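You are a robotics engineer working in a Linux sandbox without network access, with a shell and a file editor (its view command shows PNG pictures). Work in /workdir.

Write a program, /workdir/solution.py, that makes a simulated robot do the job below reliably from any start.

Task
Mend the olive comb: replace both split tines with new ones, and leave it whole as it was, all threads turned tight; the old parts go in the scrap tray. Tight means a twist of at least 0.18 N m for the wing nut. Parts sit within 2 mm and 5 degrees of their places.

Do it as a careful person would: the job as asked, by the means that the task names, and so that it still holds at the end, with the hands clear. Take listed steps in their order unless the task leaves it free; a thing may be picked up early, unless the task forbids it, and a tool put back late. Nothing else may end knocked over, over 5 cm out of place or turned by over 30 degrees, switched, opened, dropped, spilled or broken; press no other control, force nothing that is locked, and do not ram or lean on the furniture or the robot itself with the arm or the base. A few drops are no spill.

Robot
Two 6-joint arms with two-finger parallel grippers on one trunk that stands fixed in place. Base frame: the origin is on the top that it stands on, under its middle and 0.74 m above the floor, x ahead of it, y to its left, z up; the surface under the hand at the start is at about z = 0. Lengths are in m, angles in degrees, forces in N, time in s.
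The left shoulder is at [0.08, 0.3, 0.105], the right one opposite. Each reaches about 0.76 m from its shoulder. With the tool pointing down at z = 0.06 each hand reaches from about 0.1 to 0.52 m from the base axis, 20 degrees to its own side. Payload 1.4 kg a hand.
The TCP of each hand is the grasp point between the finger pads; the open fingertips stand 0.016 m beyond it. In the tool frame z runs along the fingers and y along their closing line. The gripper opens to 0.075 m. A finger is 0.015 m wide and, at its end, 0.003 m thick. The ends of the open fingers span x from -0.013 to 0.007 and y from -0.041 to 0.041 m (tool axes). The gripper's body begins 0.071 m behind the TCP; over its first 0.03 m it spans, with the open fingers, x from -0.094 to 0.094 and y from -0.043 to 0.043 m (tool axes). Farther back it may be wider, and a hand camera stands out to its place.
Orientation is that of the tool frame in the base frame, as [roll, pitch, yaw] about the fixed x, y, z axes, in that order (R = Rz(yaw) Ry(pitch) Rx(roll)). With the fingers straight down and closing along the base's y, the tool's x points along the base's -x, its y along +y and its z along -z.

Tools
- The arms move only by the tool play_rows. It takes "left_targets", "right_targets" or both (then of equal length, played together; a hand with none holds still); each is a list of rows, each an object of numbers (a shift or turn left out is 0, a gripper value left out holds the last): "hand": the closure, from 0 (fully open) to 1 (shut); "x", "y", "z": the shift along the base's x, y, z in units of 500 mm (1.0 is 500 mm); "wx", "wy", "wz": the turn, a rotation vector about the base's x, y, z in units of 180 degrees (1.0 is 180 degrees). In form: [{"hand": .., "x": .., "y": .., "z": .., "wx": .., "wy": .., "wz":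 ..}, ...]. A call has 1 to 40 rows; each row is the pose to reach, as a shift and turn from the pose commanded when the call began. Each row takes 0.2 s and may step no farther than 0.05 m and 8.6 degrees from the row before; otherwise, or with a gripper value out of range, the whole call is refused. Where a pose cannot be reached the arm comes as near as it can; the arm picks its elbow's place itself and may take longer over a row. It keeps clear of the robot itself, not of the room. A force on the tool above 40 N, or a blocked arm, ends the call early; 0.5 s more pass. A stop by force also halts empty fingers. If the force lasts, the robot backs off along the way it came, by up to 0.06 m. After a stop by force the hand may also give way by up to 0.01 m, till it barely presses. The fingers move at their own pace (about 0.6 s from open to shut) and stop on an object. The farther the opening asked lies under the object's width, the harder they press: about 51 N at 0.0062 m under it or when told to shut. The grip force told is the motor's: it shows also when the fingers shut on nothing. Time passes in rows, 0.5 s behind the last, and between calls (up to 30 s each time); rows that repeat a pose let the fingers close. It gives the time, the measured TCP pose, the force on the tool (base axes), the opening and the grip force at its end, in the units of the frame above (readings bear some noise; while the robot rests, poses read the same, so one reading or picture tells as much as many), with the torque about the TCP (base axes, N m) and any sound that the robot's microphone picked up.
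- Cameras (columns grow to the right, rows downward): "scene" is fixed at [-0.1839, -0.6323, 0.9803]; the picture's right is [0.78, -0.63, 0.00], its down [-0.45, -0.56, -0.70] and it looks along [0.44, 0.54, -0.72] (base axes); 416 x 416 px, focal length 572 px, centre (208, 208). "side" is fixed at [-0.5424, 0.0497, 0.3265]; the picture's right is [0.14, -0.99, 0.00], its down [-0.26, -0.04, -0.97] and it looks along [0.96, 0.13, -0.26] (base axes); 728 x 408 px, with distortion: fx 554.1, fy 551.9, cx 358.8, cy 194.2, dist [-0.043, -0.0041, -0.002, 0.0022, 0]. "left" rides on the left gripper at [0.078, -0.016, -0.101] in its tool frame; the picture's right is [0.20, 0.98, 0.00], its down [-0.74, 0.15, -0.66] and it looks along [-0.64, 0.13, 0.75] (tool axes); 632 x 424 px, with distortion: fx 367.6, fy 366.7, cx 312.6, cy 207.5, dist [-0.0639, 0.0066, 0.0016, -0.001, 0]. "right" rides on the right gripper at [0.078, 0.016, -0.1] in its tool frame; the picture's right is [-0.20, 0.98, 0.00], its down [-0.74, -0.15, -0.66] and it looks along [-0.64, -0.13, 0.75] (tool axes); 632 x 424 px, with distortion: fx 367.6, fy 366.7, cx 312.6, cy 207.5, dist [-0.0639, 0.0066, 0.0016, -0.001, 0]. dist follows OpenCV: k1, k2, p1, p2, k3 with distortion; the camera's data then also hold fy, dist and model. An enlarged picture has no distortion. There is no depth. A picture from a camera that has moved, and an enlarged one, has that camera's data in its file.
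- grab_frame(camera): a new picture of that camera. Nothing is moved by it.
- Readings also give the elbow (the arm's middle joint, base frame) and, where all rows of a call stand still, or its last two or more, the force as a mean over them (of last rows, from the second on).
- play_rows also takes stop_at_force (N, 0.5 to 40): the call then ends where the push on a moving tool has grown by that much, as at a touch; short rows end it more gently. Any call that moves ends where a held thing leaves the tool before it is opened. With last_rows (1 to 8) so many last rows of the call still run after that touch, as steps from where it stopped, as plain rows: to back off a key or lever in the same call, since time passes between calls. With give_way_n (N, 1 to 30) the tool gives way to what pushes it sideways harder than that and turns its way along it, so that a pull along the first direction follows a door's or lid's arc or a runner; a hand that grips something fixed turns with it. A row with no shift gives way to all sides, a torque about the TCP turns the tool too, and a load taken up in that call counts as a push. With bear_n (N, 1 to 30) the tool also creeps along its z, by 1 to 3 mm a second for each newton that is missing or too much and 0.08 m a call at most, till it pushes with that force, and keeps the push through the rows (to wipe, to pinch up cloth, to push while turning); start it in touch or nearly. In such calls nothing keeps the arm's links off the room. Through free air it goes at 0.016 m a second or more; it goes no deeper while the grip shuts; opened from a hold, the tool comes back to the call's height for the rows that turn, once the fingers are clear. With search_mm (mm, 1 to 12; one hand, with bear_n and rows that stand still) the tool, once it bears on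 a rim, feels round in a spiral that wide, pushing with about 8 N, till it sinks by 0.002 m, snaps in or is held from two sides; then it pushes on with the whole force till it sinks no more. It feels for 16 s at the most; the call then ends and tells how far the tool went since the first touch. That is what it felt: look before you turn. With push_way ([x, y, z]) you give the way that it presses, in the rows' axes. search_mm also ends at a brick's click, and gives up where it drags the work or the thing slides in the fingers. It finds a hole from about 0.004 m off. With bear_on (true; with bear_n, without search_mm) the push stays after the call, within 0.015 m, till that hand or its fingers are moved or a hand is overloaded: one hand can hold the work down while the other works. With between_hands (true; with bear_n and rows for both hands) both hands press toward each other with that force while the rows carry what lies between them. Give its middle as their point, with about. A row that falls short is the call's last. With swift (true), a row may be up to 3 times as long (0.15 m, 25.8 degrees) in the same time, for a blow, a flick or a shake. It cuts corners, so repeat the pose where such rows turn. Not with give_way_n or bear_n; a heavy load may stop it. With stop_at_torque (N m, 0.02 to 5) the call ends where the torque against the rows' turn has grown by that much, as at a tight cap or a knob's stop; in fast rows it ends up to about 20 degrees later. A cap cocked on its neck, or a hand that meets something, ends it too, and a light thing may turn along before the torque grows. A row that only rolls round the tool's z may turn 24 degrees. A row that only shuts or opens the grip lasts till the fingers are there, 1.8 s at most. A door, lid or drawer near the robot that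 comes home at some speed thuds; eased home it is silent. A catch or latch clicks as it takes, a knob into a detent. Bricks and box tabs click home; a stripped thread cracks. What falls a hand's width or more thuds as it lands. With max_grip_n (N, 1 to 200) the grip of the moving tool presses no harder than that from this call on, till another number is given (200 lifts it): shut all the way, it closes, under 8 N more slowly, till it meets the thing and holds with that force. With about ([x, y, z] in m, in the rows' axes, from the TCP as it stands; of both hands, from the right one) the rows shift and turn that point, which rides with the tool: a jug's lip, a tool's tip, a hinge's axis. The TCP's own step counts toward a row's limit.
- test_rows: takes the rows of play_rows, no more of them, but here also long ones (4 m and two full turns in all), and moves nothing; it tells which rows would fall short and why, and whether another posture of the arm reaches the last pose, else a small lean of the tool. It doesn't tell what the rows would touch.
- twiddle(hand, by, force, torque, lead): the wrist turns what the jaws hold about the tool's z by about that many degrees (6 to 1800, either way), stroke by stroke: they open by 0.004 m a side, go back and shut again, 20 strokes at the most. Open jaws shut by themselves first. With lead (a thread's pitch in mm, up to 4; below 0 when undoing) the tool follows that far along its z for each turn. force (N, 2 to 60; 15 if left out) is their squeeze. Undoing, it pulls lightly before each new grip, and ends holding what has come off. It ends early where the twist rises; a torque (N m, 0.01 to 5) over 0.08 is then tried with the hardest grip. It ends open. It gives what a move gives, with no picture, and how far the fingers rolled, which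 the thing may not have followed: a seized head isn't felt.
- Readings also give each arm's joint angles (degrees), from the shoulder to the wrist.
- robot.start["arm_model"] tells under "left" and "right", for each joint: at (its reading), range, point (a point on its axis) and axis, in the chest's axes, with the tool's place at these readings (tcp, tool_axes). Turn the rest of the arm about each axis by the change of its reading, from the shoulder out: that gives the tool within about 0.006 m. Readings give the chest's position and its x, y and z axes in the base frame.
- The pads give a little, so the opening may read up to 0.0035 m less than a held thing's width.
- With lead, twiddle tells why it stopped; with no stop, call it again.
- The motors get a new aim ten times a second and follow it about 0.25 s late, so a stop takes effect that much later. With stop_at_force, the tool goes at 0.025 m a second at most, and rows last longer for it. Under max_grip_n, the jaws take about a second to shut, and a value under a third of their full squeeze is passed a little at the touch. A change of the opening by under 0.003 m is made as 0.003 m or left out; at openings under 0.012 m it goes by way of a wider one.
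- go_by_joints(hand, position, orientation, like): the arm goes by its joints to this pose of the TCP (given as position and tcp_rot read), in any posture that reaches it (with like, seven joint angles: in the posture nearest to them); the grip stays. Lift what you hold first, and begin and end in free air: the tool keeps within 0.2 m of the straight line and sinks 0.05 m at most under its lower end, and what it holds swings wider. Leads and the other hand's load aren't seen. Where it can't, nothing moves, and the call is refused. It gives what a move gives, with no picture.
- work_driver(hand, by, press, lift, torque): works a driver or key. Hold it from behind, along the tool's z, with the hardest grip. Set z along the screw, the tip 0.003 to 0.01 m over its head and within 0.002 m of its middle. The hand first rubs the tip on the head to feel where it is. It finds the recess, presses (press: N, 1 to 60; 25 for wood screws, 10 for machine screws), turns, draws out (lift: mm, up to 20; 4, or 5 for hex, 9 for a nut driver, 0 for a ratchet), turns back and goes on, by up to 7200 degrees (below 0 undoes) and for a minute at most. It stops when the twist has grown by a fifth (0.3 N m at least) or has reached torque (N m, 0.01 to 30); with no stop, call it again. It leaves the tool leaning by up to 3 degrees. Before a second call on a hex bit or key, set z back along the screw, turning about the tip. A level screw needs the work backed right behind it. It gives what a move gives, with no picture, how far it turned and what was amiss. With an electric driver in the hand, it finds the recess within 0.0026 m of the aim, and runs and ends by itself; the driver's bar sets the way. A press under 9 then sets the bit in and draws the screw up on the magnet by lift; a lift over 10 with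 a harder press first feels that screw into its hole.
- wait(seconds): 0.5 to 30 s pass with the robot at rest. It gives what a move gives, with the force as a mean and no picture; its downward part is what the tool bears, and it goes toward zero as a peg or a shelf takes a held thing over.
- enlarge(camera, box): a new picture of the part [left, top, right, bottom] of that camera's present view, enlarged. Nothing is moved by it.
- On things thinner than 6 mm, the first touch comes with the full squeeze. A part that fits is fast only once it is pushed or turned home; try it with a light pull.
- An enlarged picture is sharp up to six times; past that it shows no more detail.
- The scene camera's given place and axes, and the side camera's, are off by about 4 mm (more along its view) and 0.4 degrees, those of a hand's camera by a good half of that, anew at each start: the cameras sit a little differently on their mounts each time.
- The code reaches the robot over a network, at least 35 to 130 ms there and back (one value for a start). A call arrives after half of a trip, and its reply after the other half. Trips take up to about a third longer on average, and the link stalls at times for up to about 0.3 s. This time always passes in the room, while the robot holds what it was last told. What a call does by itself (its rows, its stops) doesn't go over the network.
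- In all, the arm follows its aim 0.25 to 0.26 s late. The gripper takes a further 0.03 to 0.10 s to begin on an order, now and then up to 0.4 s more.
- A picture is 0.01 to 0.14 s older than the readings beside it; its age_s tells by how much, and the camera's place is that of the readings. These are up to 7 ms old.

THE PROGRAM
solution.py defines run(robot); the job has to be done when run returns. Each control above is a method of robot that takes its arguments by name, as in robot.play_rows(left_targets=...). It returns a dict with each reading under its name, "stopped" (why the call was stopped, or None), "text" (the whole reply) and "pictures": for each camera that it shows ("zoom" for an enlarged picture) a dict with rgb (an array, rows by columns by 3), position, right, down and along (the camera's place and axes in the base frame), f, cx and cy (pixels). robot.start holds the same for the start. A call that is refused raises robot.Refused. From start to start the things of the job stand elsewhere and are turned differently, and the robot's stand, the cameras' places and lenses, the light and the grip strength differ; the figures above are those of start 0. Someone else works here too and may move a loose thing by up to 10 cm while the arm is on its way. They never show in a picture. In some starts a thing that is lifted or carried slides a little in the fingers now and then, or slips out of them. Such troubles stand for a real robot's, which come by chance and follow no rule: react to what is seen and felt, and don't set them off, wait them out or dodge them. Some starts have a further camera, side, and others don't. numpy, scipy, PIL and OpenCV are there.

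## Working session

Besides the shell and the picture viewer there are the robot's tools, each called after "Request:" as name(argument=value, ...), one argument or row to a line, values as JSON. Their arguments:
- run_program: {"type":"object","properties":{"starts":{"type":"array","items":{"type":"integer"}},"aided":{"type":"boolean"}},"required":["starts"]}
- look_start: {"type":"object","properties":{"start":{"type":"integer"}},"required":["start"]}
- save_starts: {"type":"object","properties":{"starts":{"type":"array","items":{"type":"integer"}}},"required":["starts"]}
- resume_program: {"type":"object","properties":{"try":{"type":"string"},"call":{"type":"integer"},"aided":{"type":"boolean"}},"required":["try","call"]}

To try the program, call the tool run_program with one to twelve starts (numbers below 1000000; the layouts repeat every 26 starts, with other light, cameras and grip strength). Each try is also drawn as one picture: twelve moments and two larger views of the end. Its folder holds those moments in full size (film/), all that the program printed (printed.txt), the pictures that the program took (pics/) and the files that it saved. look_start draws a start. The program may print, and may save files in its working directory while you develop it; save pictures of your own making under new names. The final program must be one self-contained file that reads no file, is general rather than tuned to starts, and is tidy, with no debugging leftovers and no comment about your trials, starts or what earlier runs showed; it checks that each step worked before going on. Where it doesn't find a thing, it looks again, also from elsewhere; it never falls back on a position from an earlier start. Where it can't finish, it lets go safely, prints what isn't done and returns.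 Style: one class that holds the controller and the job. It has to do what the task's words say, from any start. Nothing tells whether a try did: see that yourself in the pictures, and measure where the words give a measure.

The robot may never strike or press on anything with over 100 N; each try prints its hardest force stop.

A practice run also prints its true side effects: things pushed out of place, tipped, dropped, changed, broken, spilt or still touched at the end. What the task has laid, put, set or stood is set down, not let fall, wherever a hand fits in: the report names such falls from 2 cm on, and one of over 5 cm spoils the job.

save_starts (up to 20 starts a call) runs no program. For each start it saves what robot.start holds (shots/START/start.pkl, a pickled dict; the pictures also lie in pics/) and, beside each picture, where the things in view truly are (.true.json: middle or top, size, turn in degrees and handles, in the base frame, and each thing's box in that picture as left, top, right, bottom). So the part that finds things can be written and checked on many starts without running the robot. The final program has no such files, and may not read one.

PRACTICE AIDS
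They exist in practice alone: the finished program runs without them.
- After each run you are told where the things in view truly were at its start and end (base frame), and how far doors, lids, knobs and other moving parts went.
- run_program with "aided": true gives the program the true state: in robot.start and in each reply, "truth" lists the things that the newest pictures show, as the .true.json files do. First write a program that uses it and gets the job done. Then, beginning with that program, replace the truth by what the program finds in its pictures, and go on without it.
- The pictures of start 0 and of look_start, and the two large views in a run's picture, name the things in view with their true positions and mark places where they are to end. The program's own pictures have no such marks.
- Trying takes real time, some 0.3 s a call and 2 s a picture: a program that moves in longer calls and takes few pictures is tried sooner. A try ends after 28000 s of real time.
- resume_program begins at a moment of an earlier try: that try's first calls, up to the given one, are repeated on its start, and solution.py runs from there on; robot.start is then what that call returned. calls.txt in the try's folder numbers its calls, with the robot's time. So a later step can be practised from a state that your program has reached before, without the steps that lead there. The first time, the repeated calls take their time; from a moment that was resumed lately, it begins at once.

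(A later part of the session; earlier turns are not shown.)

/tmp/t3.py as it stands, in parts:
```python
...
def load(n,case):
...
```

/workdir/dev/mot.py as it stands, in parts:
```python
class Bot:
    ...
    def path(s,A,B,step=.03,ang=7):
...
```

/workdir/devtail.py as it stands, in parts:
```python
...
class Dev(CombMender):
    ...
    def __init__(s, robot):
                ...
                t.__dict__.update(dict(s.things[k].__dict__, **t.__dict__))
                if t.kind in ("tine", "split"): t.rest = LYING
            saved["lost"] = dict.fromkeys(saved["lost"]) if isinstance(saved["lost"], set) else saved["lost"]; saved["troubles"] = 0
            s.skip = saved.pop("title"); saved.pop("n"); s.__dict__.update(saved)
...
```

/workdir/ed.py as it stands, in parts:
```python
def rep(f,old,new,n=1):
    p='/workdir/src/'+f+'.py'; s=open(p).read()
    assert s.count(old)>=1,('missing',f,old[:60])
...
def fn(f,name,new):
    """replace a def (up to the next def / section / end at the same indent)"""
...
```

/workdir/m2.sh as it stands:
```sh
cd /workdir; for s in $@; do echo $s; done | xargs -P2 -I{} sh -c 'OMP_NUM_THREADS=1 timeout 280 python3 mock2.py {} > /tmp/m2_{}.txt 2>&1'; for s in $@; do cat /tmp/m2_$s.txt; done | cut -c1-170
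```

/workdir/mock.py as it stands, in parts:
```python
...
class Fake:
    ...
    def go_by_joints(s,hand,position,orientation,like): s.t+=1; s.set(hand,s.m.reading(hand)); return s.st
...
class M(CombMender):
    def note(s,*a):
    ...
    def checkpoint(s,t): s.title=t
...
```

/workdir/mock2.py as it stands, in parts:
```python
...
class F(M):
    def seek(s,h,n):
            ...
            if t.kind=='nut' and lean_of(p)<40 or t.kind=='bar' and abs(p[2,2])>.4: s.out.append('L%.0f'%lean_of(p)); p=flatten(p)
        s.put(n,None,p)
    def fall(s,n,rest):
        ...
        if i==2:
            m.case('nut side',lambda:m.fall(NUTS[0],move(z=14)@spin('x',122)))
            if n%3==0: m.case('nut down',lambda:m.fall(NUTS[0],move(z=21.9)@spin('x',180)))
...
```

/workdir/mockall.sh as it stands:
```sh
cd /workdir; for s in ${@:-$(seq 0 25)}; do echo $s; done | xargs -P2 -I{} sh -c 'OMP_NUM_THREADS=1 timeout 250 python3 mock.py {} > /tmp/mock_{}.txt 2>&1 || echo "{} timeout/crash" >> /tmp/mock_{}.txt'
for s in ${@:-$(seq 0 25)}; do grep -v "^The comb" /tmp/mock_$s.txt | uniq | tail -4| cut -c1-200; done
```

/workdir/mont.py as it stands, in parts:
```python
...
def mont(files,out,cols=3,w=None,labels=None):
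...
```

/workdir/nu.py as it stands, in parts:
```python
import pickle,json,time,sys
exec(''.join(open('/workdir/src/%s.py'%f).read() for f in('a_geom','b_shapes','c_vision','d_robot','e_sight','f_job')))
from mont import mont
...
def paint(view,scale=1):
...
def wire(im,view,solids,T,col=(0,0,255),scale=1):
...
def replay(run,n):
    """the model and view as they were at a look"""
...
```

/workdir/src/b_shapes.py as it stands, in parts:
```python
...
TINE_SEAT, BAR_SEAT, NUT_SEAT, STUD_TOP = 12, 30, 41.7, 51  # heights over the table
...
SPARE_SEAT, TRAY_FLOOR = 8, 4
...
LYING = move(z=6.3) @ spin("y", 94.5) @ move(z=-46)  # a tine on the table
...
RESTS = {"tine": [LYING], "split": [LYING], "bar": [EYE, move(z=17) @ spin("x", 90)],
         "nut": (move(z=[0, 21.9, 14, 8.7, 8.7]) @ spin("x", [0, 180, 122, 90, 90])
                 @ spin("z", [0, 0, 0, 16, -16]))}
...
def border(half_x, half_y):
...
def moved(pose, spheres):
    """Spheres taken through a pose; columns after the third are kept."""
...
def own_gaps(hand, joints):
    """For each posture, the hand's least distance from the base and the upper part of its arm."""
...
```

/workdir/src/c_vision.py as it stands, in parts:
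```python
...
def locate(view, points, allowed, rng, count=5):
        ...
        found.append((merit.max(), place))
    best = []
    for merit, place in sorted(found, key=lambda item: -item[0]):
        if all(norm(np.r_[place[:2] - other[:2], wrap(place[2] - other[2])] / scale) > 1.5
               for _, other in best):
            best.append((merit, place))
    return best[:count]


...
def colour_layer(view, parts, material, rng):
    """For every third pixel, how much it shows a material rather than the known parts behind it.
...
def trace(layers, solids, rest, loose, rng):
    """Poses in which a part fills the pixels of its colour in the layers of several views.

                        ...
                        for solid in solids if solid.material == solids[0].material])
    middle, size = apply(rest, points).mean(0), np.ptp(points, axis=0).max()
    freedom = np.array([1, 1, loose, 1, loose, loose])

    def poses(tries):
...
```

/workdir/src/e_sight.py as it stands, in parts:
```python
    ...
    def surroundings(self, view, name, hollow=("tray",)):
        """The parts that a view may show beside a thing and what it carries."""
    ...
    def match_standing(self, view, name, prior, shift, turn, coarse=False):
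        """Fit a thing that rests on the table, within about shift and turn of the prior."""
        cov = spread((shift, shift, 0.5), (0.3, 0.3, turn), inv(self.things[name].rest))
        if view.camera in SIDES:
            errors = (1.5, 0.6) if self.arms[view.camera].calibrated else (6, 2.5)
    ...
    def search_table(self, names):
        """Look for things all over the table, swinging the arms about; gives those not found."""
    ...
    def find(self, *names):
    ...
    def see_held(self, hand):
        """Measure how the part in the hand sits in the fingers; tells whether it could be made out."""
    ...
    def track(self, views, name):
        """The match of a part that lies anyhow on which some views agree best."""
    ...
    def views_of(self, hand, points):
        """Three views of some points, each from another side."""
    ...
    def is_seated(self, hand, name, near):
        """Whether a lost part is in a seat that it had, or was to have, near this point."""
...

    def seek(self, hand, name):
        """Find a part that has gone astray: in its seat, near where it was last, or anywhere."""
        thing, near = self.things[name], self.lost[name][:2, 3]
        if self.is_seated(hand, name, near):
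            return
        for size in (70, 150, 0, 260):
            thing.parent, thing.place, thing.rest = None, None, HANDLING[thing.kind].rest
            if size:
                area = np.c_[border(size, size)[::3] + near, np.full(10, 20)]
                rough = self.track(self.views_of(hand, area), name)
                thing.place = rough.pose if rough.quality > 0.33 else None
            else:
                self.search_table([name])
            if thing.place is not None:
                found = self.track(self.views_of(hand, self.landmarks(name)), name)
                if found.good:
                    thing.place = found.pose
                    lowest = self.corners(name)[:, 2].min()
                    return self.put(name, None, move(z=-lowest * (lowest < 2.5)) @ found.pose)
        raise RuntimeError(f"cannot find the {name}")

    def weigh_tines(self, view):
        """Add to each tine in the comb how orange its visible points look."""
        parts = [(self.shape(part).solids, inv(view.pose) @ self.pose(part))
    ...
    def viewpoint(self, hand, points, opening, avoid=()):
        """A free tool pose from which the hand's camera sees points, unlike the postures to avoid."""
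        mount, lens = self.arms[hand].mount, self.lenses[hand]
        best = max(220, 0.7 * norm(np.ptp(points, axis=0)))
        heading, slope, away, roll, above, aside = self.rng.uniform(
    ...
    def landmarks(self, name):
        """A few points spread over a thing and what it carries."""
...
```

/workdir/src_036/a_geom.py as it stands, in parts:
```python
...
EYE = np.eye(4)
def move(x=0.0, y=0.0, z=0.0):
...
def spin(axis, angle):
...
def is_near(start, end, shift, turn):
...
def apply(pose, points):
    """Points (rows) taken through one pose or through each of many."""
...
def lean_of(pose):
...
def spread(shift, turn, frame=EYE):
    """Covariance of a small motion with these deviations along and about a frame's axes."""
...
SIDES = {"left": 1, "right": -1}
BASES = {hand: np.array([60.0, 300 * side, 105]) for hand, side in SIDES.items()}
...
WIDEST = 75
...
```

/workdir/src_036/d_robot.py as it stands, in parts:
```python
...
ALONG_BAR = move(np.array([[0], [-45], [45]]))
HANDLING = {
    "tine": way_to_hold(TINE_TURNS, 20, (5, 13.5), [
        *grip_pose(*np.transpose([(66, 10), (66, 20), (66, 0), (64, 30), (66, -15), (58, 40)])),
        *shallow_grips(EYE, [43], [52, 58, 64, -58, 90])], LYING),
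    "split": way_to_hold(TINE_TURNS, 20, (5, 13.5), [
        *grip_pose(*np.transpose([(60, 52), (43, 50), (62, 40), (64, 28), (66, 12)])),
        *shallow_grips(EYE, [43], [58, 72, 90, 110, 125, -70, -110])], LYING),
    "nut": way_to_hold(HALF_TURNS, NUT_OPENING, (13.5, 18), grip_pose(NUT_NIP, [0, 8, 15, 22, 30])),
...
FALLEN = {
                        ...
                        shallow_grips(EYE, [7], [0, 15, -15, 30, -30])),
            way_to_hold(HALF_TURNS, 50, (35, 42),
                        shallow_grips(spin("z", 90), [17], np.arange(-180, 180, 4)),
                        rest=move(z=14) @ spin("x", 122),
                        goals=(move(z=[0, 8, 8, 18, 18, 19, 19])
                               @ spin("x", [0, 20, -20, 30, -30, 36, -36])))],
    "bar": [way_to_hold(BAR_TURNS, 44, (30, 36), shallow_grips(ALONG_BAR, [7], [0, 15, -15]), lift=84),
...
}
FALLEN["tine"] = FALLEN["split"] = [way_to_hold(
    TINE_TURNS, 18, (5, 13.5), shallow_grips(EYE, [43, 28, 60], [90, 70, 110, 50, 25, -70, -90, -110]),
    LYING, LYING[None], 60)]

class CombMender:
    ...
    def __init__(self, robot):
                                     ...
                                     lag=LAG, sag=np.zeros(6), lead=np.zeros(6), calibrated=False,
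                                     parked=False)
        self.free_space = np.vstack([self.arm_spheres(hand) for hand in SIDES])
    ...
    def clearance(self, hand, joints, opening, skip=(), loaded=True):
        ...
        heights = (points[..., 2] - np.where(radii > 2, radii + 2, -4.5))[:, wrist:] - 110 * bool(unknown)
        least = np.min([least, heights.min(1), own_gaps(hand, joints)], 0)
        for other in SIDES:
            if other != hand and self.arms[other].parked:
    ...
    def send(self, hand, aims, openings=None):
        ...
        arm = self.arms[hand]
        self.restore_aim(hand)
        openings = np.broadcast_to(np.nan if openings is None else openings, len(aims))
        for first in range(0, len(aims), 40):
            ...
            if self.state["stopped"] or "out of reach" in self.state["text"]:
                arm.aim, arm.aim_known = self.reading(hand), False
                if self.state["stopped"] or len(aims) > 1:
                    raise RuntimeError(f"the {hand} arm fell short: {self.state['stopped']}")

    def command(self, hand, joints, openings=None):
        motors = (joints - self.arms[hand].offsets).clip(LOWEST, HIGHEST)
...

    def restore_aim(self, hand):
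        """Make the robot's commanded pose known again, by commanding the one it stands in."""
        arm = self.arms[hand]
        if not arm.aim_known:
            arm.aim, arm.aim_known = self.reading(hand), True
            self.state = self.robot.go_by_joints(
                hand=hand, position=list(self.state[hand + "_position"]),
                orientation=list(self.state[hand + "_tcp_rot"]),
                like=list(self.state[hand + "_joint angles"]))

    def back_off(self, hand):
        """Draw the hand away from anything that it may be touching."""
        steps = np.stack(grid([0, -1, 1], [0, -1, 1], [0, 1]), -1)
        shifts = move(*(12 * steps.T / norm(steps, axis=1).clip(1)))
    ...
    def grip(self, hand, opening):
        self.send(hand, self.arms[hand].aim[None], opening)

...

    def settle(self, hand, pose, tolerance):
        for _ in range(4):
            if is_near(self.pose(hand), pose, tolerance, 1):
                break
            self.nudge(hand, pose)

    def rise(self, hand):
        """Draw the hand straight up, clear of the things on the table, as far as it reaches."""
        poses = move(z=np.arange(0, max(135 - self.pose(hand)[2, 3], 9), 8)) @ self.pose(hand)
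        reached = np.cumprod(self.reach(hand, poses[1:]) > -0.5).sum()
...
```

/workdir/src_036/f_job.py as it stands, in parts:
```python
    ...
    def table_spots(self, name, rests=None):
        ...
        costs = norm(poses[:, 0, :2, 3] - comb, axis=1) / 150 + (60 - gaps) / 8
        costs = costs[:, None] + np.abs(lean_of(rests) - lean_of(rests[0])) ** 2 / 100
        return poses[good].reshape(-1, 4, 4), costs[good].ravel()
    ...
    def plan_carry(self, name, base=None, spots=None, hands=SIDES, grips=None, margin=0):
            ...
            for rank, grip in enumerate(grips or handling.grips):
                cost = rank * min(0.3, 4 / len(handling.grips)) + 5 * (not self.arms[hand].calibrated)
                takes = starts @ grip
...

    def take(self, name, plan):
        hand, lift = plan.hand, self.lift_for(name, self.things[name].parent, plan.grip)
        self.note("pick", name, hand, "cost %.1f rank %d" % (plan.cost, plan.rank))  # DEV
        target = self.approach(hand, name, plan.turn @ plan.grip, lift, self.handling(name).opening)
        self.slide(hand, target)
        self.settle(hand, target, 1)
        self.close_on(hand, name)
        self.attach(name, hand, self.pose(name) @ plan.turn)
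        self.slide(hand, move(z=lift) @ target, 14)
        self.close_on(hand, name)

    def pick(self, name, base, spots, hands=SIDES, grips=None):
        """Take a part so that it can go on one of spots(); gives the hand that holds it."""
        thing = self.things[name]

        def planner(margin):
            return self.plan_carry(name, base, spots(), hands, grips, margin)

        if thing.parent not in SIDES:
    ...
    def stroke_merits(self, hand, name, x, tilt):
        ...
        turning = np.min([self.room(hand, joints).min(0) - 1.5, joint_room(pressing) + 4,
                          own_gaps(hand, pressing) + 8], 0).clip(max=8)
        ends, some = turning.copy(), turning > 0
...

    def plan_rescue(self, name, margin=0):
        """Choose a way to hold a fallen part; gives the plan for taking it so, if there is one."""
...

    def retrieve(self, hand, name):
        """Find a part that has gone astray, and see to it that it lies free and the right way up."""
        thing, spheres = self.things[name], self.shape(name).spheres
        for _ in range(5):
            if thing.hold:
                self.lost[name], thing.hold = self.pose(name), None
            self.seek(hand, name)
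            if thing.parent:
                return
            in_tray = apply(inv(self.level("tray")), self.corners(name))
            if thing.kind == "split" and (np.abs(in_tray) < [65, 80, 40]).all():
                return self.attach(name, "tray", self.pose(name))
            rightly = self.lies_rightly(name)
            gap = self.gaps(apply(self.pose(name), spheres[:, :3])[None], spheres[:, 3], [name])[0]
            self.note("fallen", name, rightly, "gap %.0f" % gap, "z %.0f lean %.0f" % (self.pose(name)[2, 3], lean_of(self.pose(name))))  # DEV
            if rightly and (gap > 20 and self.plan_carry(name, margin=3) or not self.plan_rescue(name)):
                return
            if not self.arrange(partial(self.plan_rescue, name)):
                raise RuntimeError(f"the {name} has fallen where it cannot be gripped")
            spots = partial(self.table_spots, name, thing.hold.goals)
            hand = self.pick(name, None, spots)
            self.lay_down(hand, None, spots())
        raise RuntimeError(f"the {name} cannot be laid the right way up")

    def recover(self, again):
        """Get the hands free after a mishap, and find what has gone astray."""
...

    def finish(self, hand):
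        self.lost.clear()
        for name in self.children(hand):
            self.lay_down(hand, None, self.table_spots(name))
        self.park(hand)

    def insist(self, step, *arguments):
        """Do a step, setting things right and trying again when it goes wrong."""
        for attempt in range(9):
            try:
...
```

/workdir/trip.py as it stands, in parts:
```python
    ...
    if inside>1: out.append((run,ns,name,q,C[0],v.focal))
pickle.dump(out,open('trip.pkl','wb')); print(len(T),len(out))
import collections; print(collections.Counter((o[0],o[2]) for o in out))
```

```bash
cd /workdir && cat > /tmp/e1.py <<'EOF'
import sys; sys.path.insert(0,'/workdir')
from ed import *
rep('c_vision','''    best = []
    for pose in poses(found[np.argsort(-merits.max(0))]):
        apart = [cdist(apply(pose, points), apply(other, points)).min(1).mean() for other in best]
        if min(apart, default=size) > 0.5 * size ** 0.5:
            best.append(pose)
    return best[:3]
''','''    best, placed = [], apply(poses(found), points)
    for index in np.argsort(-merits.max(0)):
        if all(cdist(placed[index], other).min(1).mean() > size ** 0.5 / 2 for other in placed[best]):
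            best.append(index)
    found = found[best[:3]]
    end_for_end = found * [1, 1, 1, 1, -1, 1] + [0, 0, 0, 180, 0, 0]
    return [*poses(found), *poses(end_for_end)]
''')
rep('e_sight','''        cov = spread((shift, shift, 0.5), (0.3, 0.3, turn), inv(self.things[name].rest))
''','''        height, lean = (2, 4) if self.things[name].hold else (0.5, 0.3)
        cov = spread((shift, shift, height), (lean, lean, turn), inv(self.things[name].rest))
''')
fn('e_sight','seek','''
    def seek(self, hand, name):
        """Look for a lost part in its seat, near where it was, and anywhere; tells if it is found."""
        thing, near = self.things[name], self.lost[name][:2, 3]
        if self.is_seated(hand, name, near):
            return True
        for size in (90, 160, 0, 240):
            thing.parent, thing.place, thing.rest = None, None, HANDLING[thing.kind].rest
            if size:
                area = np.c_[border(size, size)[::3] + near, np.full(10, 20)]
                rough = self.track(self.views_of(hand, area), name)
                thing.place = rough.pose if rough.quality > 0.4 else None
            else:
                self.search_table([name])
            if thing.place is not None:
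                found = self.track(self.views_of(hand, self.landmarks(name)), name)
                if found.good and found.count > 150:
                    thing.place = found.pose
                    lowest = self.corners(name)[:, 2].min()
                    self.put(name, None, move(z=-lowest * (lowest < 9)) @ found.pose)
                    return True
        return False
''')
rep('e_sight','best = max(220, 0.7 * norm(np.ptp(points, axis=0)))','best = np.clip(0.7 * norm(np.ptp(points, axis=0)), 220, 380)')
# handling
rep('d_robot','''HANDLING = {
''','''LYING_GRIPS = shallow_grips(EYE, [43, 28, 60], [90, 70, 110, 50, 25, -70, -90, -110])
HANDLING = {
''')
rep('d_robot','*shallow_grips(EYE, [43], [52, 58, 64, -58, 90])], LYING),','*shallow_grips(EYE, [43], [52, 58, 64, -58]), *LYING_GRIPS], LYING),')
rep('d_robot','*shallow_grips(EYE, [43], [58, 72, 90, 110, 125, -70, -110])], LYING),','*LYING_GRIPS, *shallow_grips(EYE, [43], [58, 125])], LYING),')
rep('d_robot','''FALLEN["tine"] = FALLEN["split"] = [way_to_hold(
    TINE_TURNS, 18, (5, 13.5), shallow_grips(EYE, [43, 28, 60], [90, 70, 110, 50, 25, -70, -90, -110]),
    LYING, LYING[None], 60)]''','''FALLEN["tine"] = FALLEN["split"] = [
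    way_to_hold(TINE_TURNS, 18, (5, 13.5), LYING_GRIPS, LYING, LYING @ HALF_TURNS, 60)]''')
rep('d_robot','''            way_to_hold(HALF_TURNS, 50, (35, 42),''','''            way_to_hold(spin("z", [0, 10, -10, 19, -19, 180, 170, -170, 161, -161]), 50, (34, 42),''')
rep('d_robot','''                        goals=(move(z=[0, 8, 8, 18, 18, 19, 19])
                               @ spin("x", [0, 20, -20, 30, -30, 36, -36])))],''','''                        goals=(move(z=[0, 5, 5, 8, 8, 18, 18, 19, 19])
                               @ spin("x", [0, 28, -28, 20, -20, 30, -30, 36, -36])))],''')
rep('f_job','costs = costs[:, None] + np.abs(lean_of(rests) - lean_of(rests[0])) ** 2 / 100','costs = costs[:, None] + (np.arange(len(rests)) + 1) // 2 * 3 * (len(rests) > 2)')
rep('f_job','''        costs = costs[:, None] + (np.arange(len(rests)) + 1) // 2 * 3 * (len(rests) > 2)
''','''        worse = (lean_of(rests) - lean_of(rests[0])) ** 2 / 200 + (rests - rests[0])[:, 2, 3] / 2
        costs = costs[:, None] + worse
''')
rep('f_job','cost = rank * min(0.3, 4 / len(handling.grips)) + 5 * (not self.arms[hand].calibrated)','cost = 0.3 * min(rank, 10) + 5 * (not self.arms[hand].calibrated)')
fn('f_job','take','''
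    def take(self, name, plan):
        thing, hand, opening = self.things[name], plan.hand, self.handling(name).opening
        place, lift = plan.turn @ plan.grip, self.lift_for(name, thing.parent, plan.grip)
        self.note("pick", name, hand, "cost %.1f rank %d" % (plan.cost, plan.rank))  # DEV
        target = self.approach(hand, name, place, lift, opening)
        if thing.hold:  # a fallen part is taken with the fingertips down on the table
            tips = apply(self.level(name) @ place, hand_spheres(hand, opening)[:, :3])
            target = move(z=-np.clip(tips[:, 2].min(), 0, 4)) @ target
        self.slide(hand, target)
        self.settle(hand, target, 1)
        self.close_on(hand, name)
        self.attach(name, hand, self.pose(name) @ plan.turn)
        self.slide(hand, move(z=lift) @ target, 14)
        self.close_on(hand, name)
        if thing.hold:
            self.see_held(hand)
''')
fn('d_robot','settle','''
    def settle(self, hand, pose, tolerance):
        """Nudge the tool nearer to a pose, without bearing down again on what holds it up."""
        for _ in range(4):
            if is_near(self.pose(hand), pose, tolerance, 1):
                break
            self.nudge(hand, pose)
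            pose = move(z=max(self.pose(hand)[2, 3] - pose[2, 3], 0)) @ pose
''')
fn('f_job','retrieve','''
    def retrieve(self, hand, name):
        """Find a part that has gone astray, and see to it that it lies free and the right way up."""
        thing = self.things[name]
        for _ in range(5):
            if thing.hold:
                self.lost[name], thing.hold = self.pose(name), None
            if not self.seek(hand, name):
                if thing.kind != "split":
                    raise RuntimeError(f"cannot find the {name}")
                print(f"The split {name} fell and is not on the table; it is hard to see in the tray.")
                self.put(name, "tray", move(z=TRAY_FLOOR) @ LYING)
            if thing.parent:
                return
            rightly = self.lies_rightly(name)
            self.note("fallen", name, rightly, "z %.0f lean %.0f" % (self.pose(name)[2, 3], lean_of(self.pose(name))))  # DEV
            if rightly and (self.plan_carry(name) or not self.plan_rescue(name)):
                return
            if not self.arrange(partial(self.plan_rescue, name)):
                raise RuntimeError(f"the {name} has fallen where it cannot be gripped")
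            spots = partial(self.table_spots, name, thing.hold.goals)
            hand = self.pick(name, None, spots)
            self.lay_down(hand, None, spots())
        raise RuntimeError(f"the {name} cannot be laid the right way up")
''')
# robot's own body
rep('d_robot','''                                     parked=False)''','''                                     parked=False, barred=[])''')
rep('d_robot','''        least = np.min([least, heights.min(1), own_gaps(hand, joints)], 0)
''','''        barred = [joint_distance(joints, posture) - 35 for posture in self.arms[hand].barred]
        least = np.min([least, heights.min(1), own_gaps(hand, joints), *barred], 0)
''')
rep('d_robot','''                arm.aim, arm.aim_known = self.reading(hand), False
                if self''','''                arm.aim, arm.aim_known = self.reading(hand), False
                if "meet the robot" in self.state["text"]:
                    arm.barred.append(self.joints(hand))
                    raise RuntimeError(f"the {hand} arm comes too near the robot's body")
                if self''')
fn('d_robot','restore_aim','''
    def restore_aim(self, hand):
        """Make the robot's commanded pose known again, by commanding the one it stands in."""
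        arm = self.arms[hand]
        if not arm.aim_known:
            motors = inverse(BASES[hand], self.reading(hand)).clip(LOWEST + 0.5, HIGHEST - 0.5)
            aim, arm.aim, arm.aim_known = forward(BASES[hand], motors), self.reading(hand), True
            self.state = self.robot.go_by_joints(
                hand=hand, position=(aim[:3, 3] / 1000).tolist(),
                orientation=Rotation.from_matrix(aim[:3, :3]).as_euler("xyz", True).tolist(),
                like=list(self.state[hand + "_joint angles"]))
            arm.aim = aim
''')
rep('f_job','own_gaps(hand, pressing) + 8]','own_gaps(hand, pressing) - 4]')
EOF
python3 /tmp/e1.py; sed -n '/def recover/,/def insist/p' src/f_job.py | head -5; grep -n "^LOWEST\|^HIGHEST" src/a_geom.py; export OMP_NUM_THREADS=1; (python3 tt.py 0 112 115 106:344 107:485 > /tmp/a.txt 2>&1 & python3 tt.py 1 112 115 106:344 107:485 > /tmp/b.txt 2>&1; wait); sort -k1,1 -k2,2n /tmp/a.txt /tmp/b.txt | sed 's/  */ /g'
```

```text
    def recover(self, again):
        """Get the hands free after a mishap, and find what has gone astray."""
        working = [hand for hand in SIDES if not self.arms[hand].parked]
        for hand in working:
            for name in self.children(hand):
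146:LOWEST = np.array([-146, -87, 8, -87.6, -84, -117])
147:HIGHEST = np.array([146, 117, 173, 87.6, 84, 117])
start104 1112 second spare f372 old 0.75 new 0.77 n118 err [-1. 3. 3.] lean 93 roll 85 low 0.1 2s
start106 344 tine 2 f525 old 0.03 new 0.38 n123 err [141. 78. 2.] lean 92 roll -88 low -0.6 3s
start107 485 tine 5 f370 old 0.10 new 0.52 n13 err [-300. -198. 4.] lean 95 roll -85 low 1.2 2s
start112 277 first spare f460 old 0.79 new 0.60 n190 err [ 5. -9. -11.] lean 117 roll -55 low -28.2 2s
start112 283 first spare f514 old 0.49 new 0.82 n323 err [2. 2. 5.] lean 96 roll -84 low 1.2 3s
start112 294 first spare f487 old 0.54 new 0.83 n204 err [4. 3. 7.] lean 95 roll -84 low 3.4 2s
start112 300 first spare f431 old 0.75 new 0.52 n253 err [ 4. 11. -0.] lean 81 roll -59 low -5.7 2s
start112 424 first nut f395 old 0.22 new 0.46 n163 err [-2. 1. 3.] lean 123 roll 0 low 3.1 5s
start112 430 first nut f338 old 0.51 new 0.78 n162 err [-2. -2. -5.] lean 1 roll 1 low -4.6 5s
start112 436 first nut f888 old 0.71 new 0.71 n493 err [-4. -1. -2.] lean 1 roll -1 low -2.0 6s
start115 275 tine 2 f390 old 0.70 new 0.69 n216 err [4. 2. 3.] lean 95 roll -85 low -0.0 3s
start115 281 tine 2 f452 old 0.72 new 0.70 n293 err [5. 2. 1.] lean 94 roll -85 low -1.2 3s
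start115 306 tine 2 f360 old 0.67 new 0.73 n193 err [ 5. -8. 5.] lean 98 roll -3 low 0.2 2s
start115 312 tine 2 f531 old 0.73 new 0.73 n265 err [ 4. -7. 3.] lean 95 roll -84 low 0.2 2s
start115 576 second nut f410 old 0.58 new 0.76 n209 err [ 4. -5. -4.] lean 2 roll -2 low -4.8 5s
start115 582 second nut f926 old 0.74 new 0.74 n506 err [ 5. -2. -0.] lean 1 roll -1 low -0.2 6s
```

```bash
cd /workdir && cat > /tmp/t.py <<'EOF'
import sys; sys.path.insert(0,'/workdir')
from nu import *
T=pickle.load(open('trip.pkl','rb')); ims=[]
for run,ns,name,q,C,f in T:
    if '%s:%d'%(run[9:],ns[-1]) not in sys.argv[1:]: continue
    V=[replay(run,n) for n in ns]; m=V[-1][0]; V=[v for _,v in V]; m.things[name].parent=None; m.things[name].place=None
    S=m.shape(name).solids; L=[colour_layer(v,m.surroundings(v,name,()),S[0].material,m.rng) for v in V]
    P=trace(L,S,RESTS[m.things[name].kind][0],False,m.rng)
    for v,c,r,_ in L:
        im=paint(v); wire(im,v,S,P[0]); ims.append(im)
    v,c,r,_=L[-1]; ims.append(cv2.resize(np.uint8(np.dstack([c,c,np.maximum(c,(r<80)*.5)])*255),tuple(v.size)))
mont(ims,'v/a.png',4,400)
EOF
python3 /tmp/t.py 112:300 112:277
```

```text
(no output)
```

View /workdir/v/a.png

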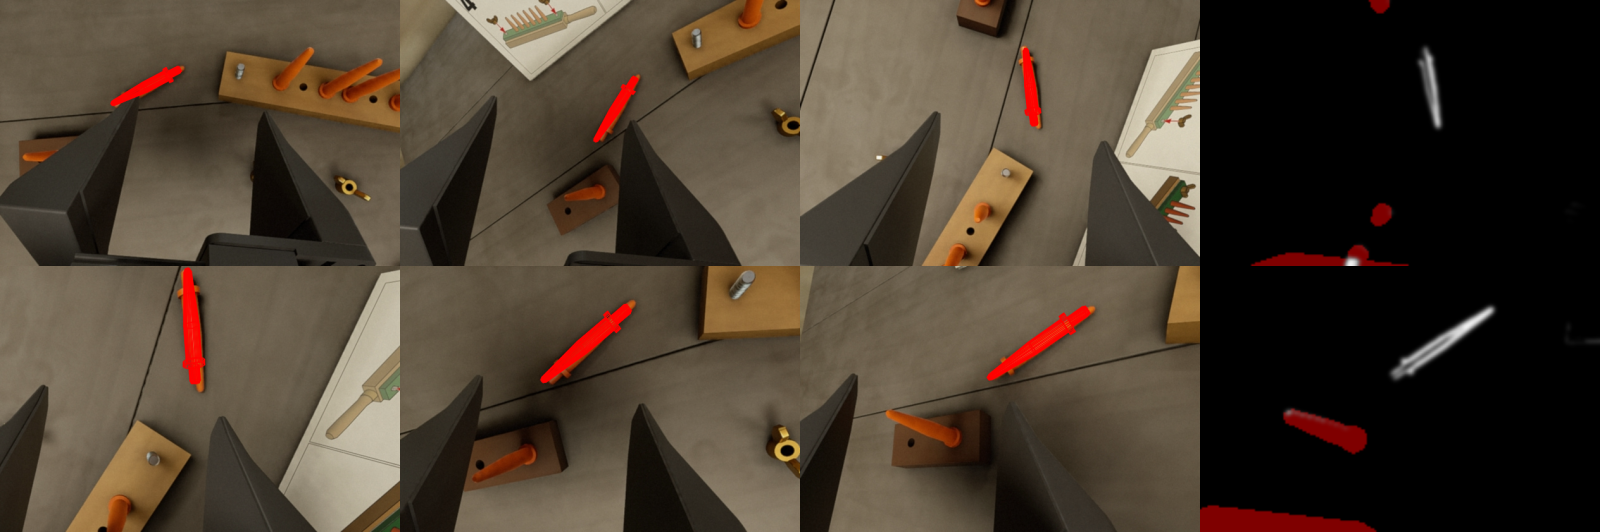

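```bash
cd /workdir && cat > /tmp/e1.py <<'EOF'
import sys; sys.path.insert(0,'/workdir')
from ed import *
rep('c_vision','''    middle, size = apply(rest, points).mean(0), np.ptp(points, axis=0).max()
''','''    resting = apply(rest, points)
    middle, size = (resting.min(0) + resting.max(0)) / 2, np.ptp(points, axis=0).max()
''')
fn('f_job','recover','''
    def free_hand(self, hand):
        """Raise a hand off the work, with its part only if it still holds that."""
        for name in self.children(hand):
            if not self.grips(hand, name) and not self.see_held(hand):
                self.lost[name], thing = self.pose(name), self.things[name]
                thing.parent = thing.place = thing.hold = None
        if not self.children(hand):
            self.grip(hand, min(self.opening(hand) + 10, WIDEST))
        self.rise(hand)

    def recover(self, again):
        """Get the hands free after a mishap, and find what has gone astray."""
        working = [hand for hand in SIDES if not self.arms[hand].parked]
        for hand in working:
            self.free_hand(hand)
        for hand in SIDES:
            if again and hand not in working:
                self.park(hand, 80)
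        for name in [name for name in self.lost if self.things[name].kind not in HANDLING]:
            self.find(name)
            del self.lost[name]
        for hand in working:
            for name in self.children(hand):
                if again or name in NUTS or self.lost:
                    self.lay_down(hand, None, self.table_spots(name))
        for name in list(self.lost):
            hand = max(SIDES, key=lambda hand: (self.arms[hand].calibrated, hand in working))
            self.take_up(hand)
            self.retrieve(hand, name)
            del self.lost[name]
''')
fn('f_job','finish','''
    def finish(self, hand):
        self.lost.clear()
        if not self.arms[hand].parked:
            self.free_hand(hand)
            for name in self.children(hand):
                self.lay_down(hand, None, self.table_spots(name))
            self.park(hand)
''')
rep('d_robot','''        self.send(hand, self.arms[hand].aim[None], opening)''','''        self.restore_aim(hand)
        self.send(hand, self.arms[hand].aim[None], opening)''')
EOF
python3 /tmp/e1.py; sed -i 's/                if t.kind in ("tine", "split"): t.rest = LYING/                pass/; s/            saved\["lost"\] = dict.fromkeys/            for h, a in saved["arms"].items(): a.__dict__.update(dict(s.arms[h].__dict__, **a.__dict__))\n            saved["lost"] = dict.fromkeys/' devtail.py; sed -i "s/        s.put(n,None,p)/        s.put(n,None,p); return True/; s/m.case('nut side',lambda:m.fall(NUTS\[0\],move(z=14)@spin('x',122)))/m.case('nut side',lambda:m.fall(NUTS[0],RESTS['nut'][2+n%3]))/" mock2.py; export OMP_NUM_THREADS=1; python3 tt.py -1 start112:2 start112:3 start115:2 | sed 's/  */ /g'; (timeout 500 bash mockall.sh 2>&1 | cut -c1-110)
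```

```text
start112 277 first spare f460 old 0.79 new 0.80 n166 err [5. 3. 4.] lean 99 roll -52 low -1.1 2s
start112 283 first spare f514 old 0.49 new 0.82 n323 err [2. 2. 5.] lean 96 roll -84 low 1.2 3s
start112 294 first spare f487 old 0.54 new 0.71 n224 err [3. 4. 5.] lean 78 roll 61 low -2.3 2s
start112 300 first spare f431 old 0.75 new 0.81 n280 err [4. 2. 3.] lean 95 roll -84 low 0.1 2s
start115 275 tine 2 f390 old 0.70 new 0.64 n235 err [ 3. -4. 12.] lean 103 roll 65 low 3.6 2s
start115 281 tine 2 f452 old 0.72 new 0.55 n358 err [ 5. -4. 13.] lean 112 roll 68 low -0.6 3s
0 Pr[ 339 -251] l6:5.0 l18:3.4 l/1 l/0 (75) l/0 (70) l/5 l/3 l/1 l6:5.0 l/0 l6:5.0 l18:3.4 l/0 l18:3.4 l6:5.0 
1 Pr[ 374 -245] l18:3.2 l18:3.4 l/0 r/0 (72) r/0 (82) l/1 l/1 l/0 l18:3.2 l/0 l18:3.2 r18:3.5 relay l/1 r/0 r1
2 Pr[ 273 -300] l18:3.4 r18:2.0 l/2 r/0 (75) r/0 (75) l/1 l/3 l/2 l18:3.4 l/0 l18:3.4 r18:2.0 r/0 r18:2.0 l18:
3 back2 l6:2.2 l18:3.2 l/1 l/0 (72) l/0 (82) l/3 l/1 l/1 l6:2.2 l/0 l6:2.2 l18:3.2 l/0 l18:3.2 l6:2.2 sim 605 
4 back2 l18:3.2 l6:3.0 l/1 r/0 (72) r/0 (75) l/1 l/1 l/1 l18:3.2 l/0 l18:3.2 l6:3.0 l/0 l6:3.0 l18:3.2 sim 607
5 back3 slide[ 21. -23.   6.] l0:5.2 l18:3.2 l/1 l/0 (78) l/0 (71) l/3 l/1 l/1 l0:5.2 l/0 l0:5.2 l18:3.2 l/0 l
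6 back4 r18:3.2 r12:0.7 r/0 r/0 (72) r/0 (68) r/1 r/1 r/0 r18:3.2 r/0 r18:3.2 r12:0.7 r/0 r12:0.7 r18:3.2 sim 
7 Pr[ 245 -407] slide[ 28. -33.  10.] l18:3.2 l18:3.4 l/0 l/0 (76) l/0 (76) l/1 l/1 l/0 l18:3.2 l/0 l18:3.2 l1
8 back2 slide[-49.  30.  -7.] l6:3.1 l18:3.2 l/2 l/0 (76) l/0 (75) l/5 l/3 l/2 l6:3.1 l/0 l6:3.1 l18:3.2 l/0 l
9 Pr[ 273 -300] l6:5.6 l18:2.7 l/1 l/0 (80) l/0 (82) l/5 l/3 l/1 l6:5.6 l/0 l6:5.6 l18:2.7 l/0 l18:2.7 l6:5.6 
10 back2 slide[-11.   0.   4.] l6:2.5 l18:2.6 l/1 l/0 (72) l/0 (77) l/3 l/3 l/1 l6:2.5 l/0 l6:2.5 l18:2.6 l/0 
11 Pr[ 197 -463] slide[-17. -22.   5.] slide[-7. -7.  6.] r6:2.2 l6:2.7 l/2 r/0 (74) r/0 (80) l/0 r/5 l/2 r6:2
12 Pr[ 273 -300] slide[-87. -41.  21.] l6:3.5 l18:3.2 l/2 l/0 (81) l/0 (77) l/7 l/3 l/2 l6:3.5 l/0 l6:3.5 l18:
13 Pr[ 261 -373] l18:3.4 l18:3.2 l/0 l/0 (71) l/0 (81) l/5 l/3 l/0 l18:3.4 l/0 l18:3.4 l18:3.2 l/0 l18:3.2 l18
14 Pr[ 223 -437] back3 slide[-31.   4.   9.] l18:2.3 l6:2.7 l/2 r/3 (46) r/0 (36) l/1 l/1 l/2 l18:2.3 l/0 l18:
15 Pr[ 133 -501] back3 l18:2.3 r0:5.2 r/1 l/0 (70) r/0 (75) r/1 r/1 r/1 l18:2.3 l/0 l18:2.3 r0:5.2 r/0 r0:5.2 
16 Pr[  60 -513] back2 l18:3.3 r0:3.3 r/0 r/0 (75) r/2 (65) r/1 r/1 r/0 l18:3.3 l/0 l18:3.3 r0:3.3 r/0 r0:3.3 
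17 Pr[ 374 -245] slide[22. -6.  9.] l6:6.5 l18:2.5 l/1 l/0 (67) l/0 (69) l/3 l/1 l/1 l6:6.5 l/0 l6:6.5 l18:2.5
18 back5 slide[30. 26. -9.] l18:3.0 l18:3.2 l/0 l/0 (72) l/0 (77) l/3 l/3 l/0 l18:3.0 l/0 l18:3.0 l18:3.2 l/0 
19 back3 r6:2.4 l6:6.8 r/1 r/0 (77) r/0 (81) l/1 r/5 r/1 r6:2.4 r/0 r6:2.4 l6:6.8 l/0 l6:6.8 r6:2.4 sim 634 cp
20 Pr[ 378 -300] l18:3.1 l6:6.1 l/1 r/0 (71) r/0 (76) l/1 l/1 l/1 l18:3.1 l/0 l18:3.1 l6:6.1 l/0 l6:6.1 l18:3.
21 Pr[ 245 -407] slide[29. -0.  0.] l18:3.2 l18:3.3 l/0 l/0 (80) l/0 (71) l/1 l/1 l/0 l18:3.2 l/0 l18:3.2 l18:
22 back3 slide[ 23. -10.   7.] l6:6.4 l18:3.2 l/1 l/0 (80) l/0 (73) l/3 l/3 l/1 l6:6.4 l/0 l6:6.4 l18:3.2 l/0 
23 Pr[ 197 -463] slide[-1. -7. -5.] r18:3.2 r18:3.4 r/0 r/0 (79) r/0 (73) l/1 r/5 r/0 r18:3.2 r/0 r18:3.2 r18:
24 Pr[ 270 -337] l18:3.4 l18:3.2 l/0 l/0 (79) l/0 (71) l/5 l/3 l/0 l18:3.4 l/0 l18:3.4 l18:3.2 l/0 l18:3.2 l18
25 Pr[ 270 -337] slide[12.  4.  5.] l6:7.3 l18:2.1 l/1 l/0 (80) l/0 (72) l/3 l/3 l/1 l6:7.3 l/0 l6:7.3 l18:2.1
```

```bash
cd /workdir && python3 - <<'EOF'
from ed import *
rep('e_sight','if found.good and found.count > 150:','if found.good and found.count > 150 and found.quality > (0.52 if name in NUTS else 0.6):')
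EOF
cat > drop2.py <<'EOF'

import sys as _sys
def play_(s, hand, way, openings=None, press=0.0, trim=0.0):
    held = s.children(hand)
    if held and _sys._getframe(1).f_code.co_name == "travel" and s.__dict__.get("armed"):
        s.armed = False
        k = int(len(way) * np.random.default_rng(s.robot.n).uniform(0.2, .9)); way = way[:k + 2]
        CombMender.play(s, hand, way, [0] * k + [s.opening(hand) + 12] * (len(way) - k))
        s.note("DROPPED", held, s.pose(hand)[:3, 3].round())
        raise RuntimeError("let fall for practice")
    CombMender.play(s, hand, way, openings, press, trim)
Dev.play = play_
def toss(s, name):
    if s.armed:
        hand = s.pick(name, None, lambda: s.table_spots(name))
        s.travel(hand, s.viewpoint(hand, s.landmarks("comb"), 20))
    elif s.things[name].parent in SIDES:
        s.lay_aside(name)
def mend_(s):
    def do(title, armed, *call):
        s.checkpoint(title); s.armed = armed; ok = s.insist(*call); s.note("RESULT", title, ok)
        if not ok:
            for n in s.lost: s.things[n].parent = s.things[n].place = None
            s.lost.clear(); s.insist(s.recover, True)
        return ok
    do("survey", 0, s.survey); do("arrange", 0, s.arrange, s.plan_work)
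    ok = do("nut1", 1, s.lay_aside, NUTS[0]) and do("nut1 b", 1, toss, s, NUTS[0])
    do("spare", 1, toss, s, SPARES[0])
    ok = do("nut2", 1, s.lay_aside, NUTS[1]) and do("nut2 b", 1, toss, s, NUTS[1])
    if s.things[NUTS[1]].parent != "comb" and s.things[NUTS[0]].parent != "comb" and do("bar", 1, s.lay_aside, "bar"):
        for n in s.split: do("split " + n, 1, s.scrap, n)
        if s.things[SPARES[0]].place is not None: do("fit", 0, s.fit, SPARES[0], 36, TINE_SEAT, s.plug_in)
    for hand in SIDES: s.insist(s.finish, hand)
Dev.mend = mend_
def print(*a, file=None, **k):
    import builtins
    if file or not str(a[0]).startswith("Trouble"): builtins.print(*a, file=file, **k)
EOF
python3 build.py troubles=60 extra=drop2.py; time bash m2.sh 1 2 4 5 7 8 13 14 16 17 | cut -c1-110
```

```text
2457 lines
1 nut side ok at[366.  -0.] g30 l/33 L20 4s
1 bar edge ok at[424. 176.] g12 l/4 L55 1s
1 split FAIL no way to put the tine 2 in place at[322.  98.] g9 l/30 2s
1 spare ok at[129. 164.] g30 relay l/3 l/8 2s
2 nut side ok at[362. 145.] g27 l/31 L20 2s
2 split ok at[507. 190.] g20 relay l/3 (94) r/11 (78) 4s
2 spare ok at[452.  36.] g6 l/8 0s
4 nut side ok at[374. 209.] g9 slide[-13.  -7.   1.] l/64 L28 3s
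4 bar edge ok at[426.  80.] g30 l/1 L55 1s
4 split ok at[344. -70.] g5 r/15 (82) 2s
4 spare ok at[396.  91.] g2 relay l/5 r/27 3s
5 nut side ok at[208.  52.] g30 l/64 L28 3s
5 split ok at[332. 346.] g6 l/18 (88) 1s
5 spare ok at[392.  12.] g30 l/9 1s
7 nut side ok at[353. 185.] g30 l/31 L20 4s
7 bar edge ok at[259. 406.] g30 l/1 L55 1s
7 split ok at[272. 333.] g8 l/15 (90) 1s
7 spare FAIL no way to carry the first spare at[345. 203.] g2 27s
8 nut side ok at[474. 277.] g30 l/66 L30 1s
8 split ok at[447.  76.] g23 l/10 (82) 2s
8 spare ok at[482. 267.] g19 relay l/1 l/8 1s
13 nut side ok at[414. 122.] g30 l/30 L20 3s
13 bar edge ok at[265. 416.] g30 l/1 L55 1s
13 split ok at[232. 334.] g30 l/11 (84) 1s
13 spare ok at[275. 151.] g13 relay l/4 l/8 2s
14 nut side ok at[502.  50.] g19 slide[-13.   9.   1.] l/28 L28 6s
14 split ok at[538. 150.] g12 relay l/2 (94) r/26 (44) 3s
14 spare ok at[412.  59.] g30 relay l/5 r/8 2s
16 nut side ok at[444. -13.] g24 r/33 L20 5s
16 bar edge ok at[ 237. -158.] g22 r/0 L55 1s
16 split ok at[314. -20.] g9 r/11 (79) 2s
16 spare ok at[184.  43.] g30 l/27 1s
17 nut side ok at[225. 320.] g30 l/64 L28 3s
17 split ok at[359. 352.] g30 l/7 (73) 2s
17 spare ok at[500. 198.] g15 relay l/4 relay l/0 l/9 3s
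real	2m36.279s
user	4m41.436s
sys	0m3.307s
```

```bash
cd /workdir && python3 - <<'EOF'
from ed import *
rep('f_job','''            if rightly and (self.plan_carry(name) or not self.plan_rescue(name)):''','''            if rightly and (self.lies_free(name) or not self.plan_rescue(name)):''')
rep('f_job','''    def plan_rescue(''','''    def lies_free(self, name):
        spheres = moved(self.pose(name), self.shape(name).spheres)
        return self.gaps(spheres[None, :, :3], spheres[:, 3], [name])[0] > 12 and self.plan_carry(name)

    def plan_rescue(''')
EOF
python3 build.py troubles=60 extra=drop2.py; bash m2.sh 1 7 | cut -c1-110
```

```text
2461 lines
1 nut side ok at[366.  -0.] g30 l/33 L20 4s
1 bar edge ok at[424. 176.] g12 l/4 L55 1s
1 split ok at[322.  98.] g9 l/10 (94) r/27 (78) 4s
1 spare ok at[129. 164.] g30 relay l/3 l/8 2s
7 nut side ok at[353. 185.] g30 l/31 L20 4s
7 bar edge ok at[259. 406.] g30 l/1 L55 1s
7 split ok at[272. 333.] g8 l/2 (94) l/5 (80) 2s
7 spare FAIL no way to carry the first spare at[345. 203.] g2 l/0 49s
```

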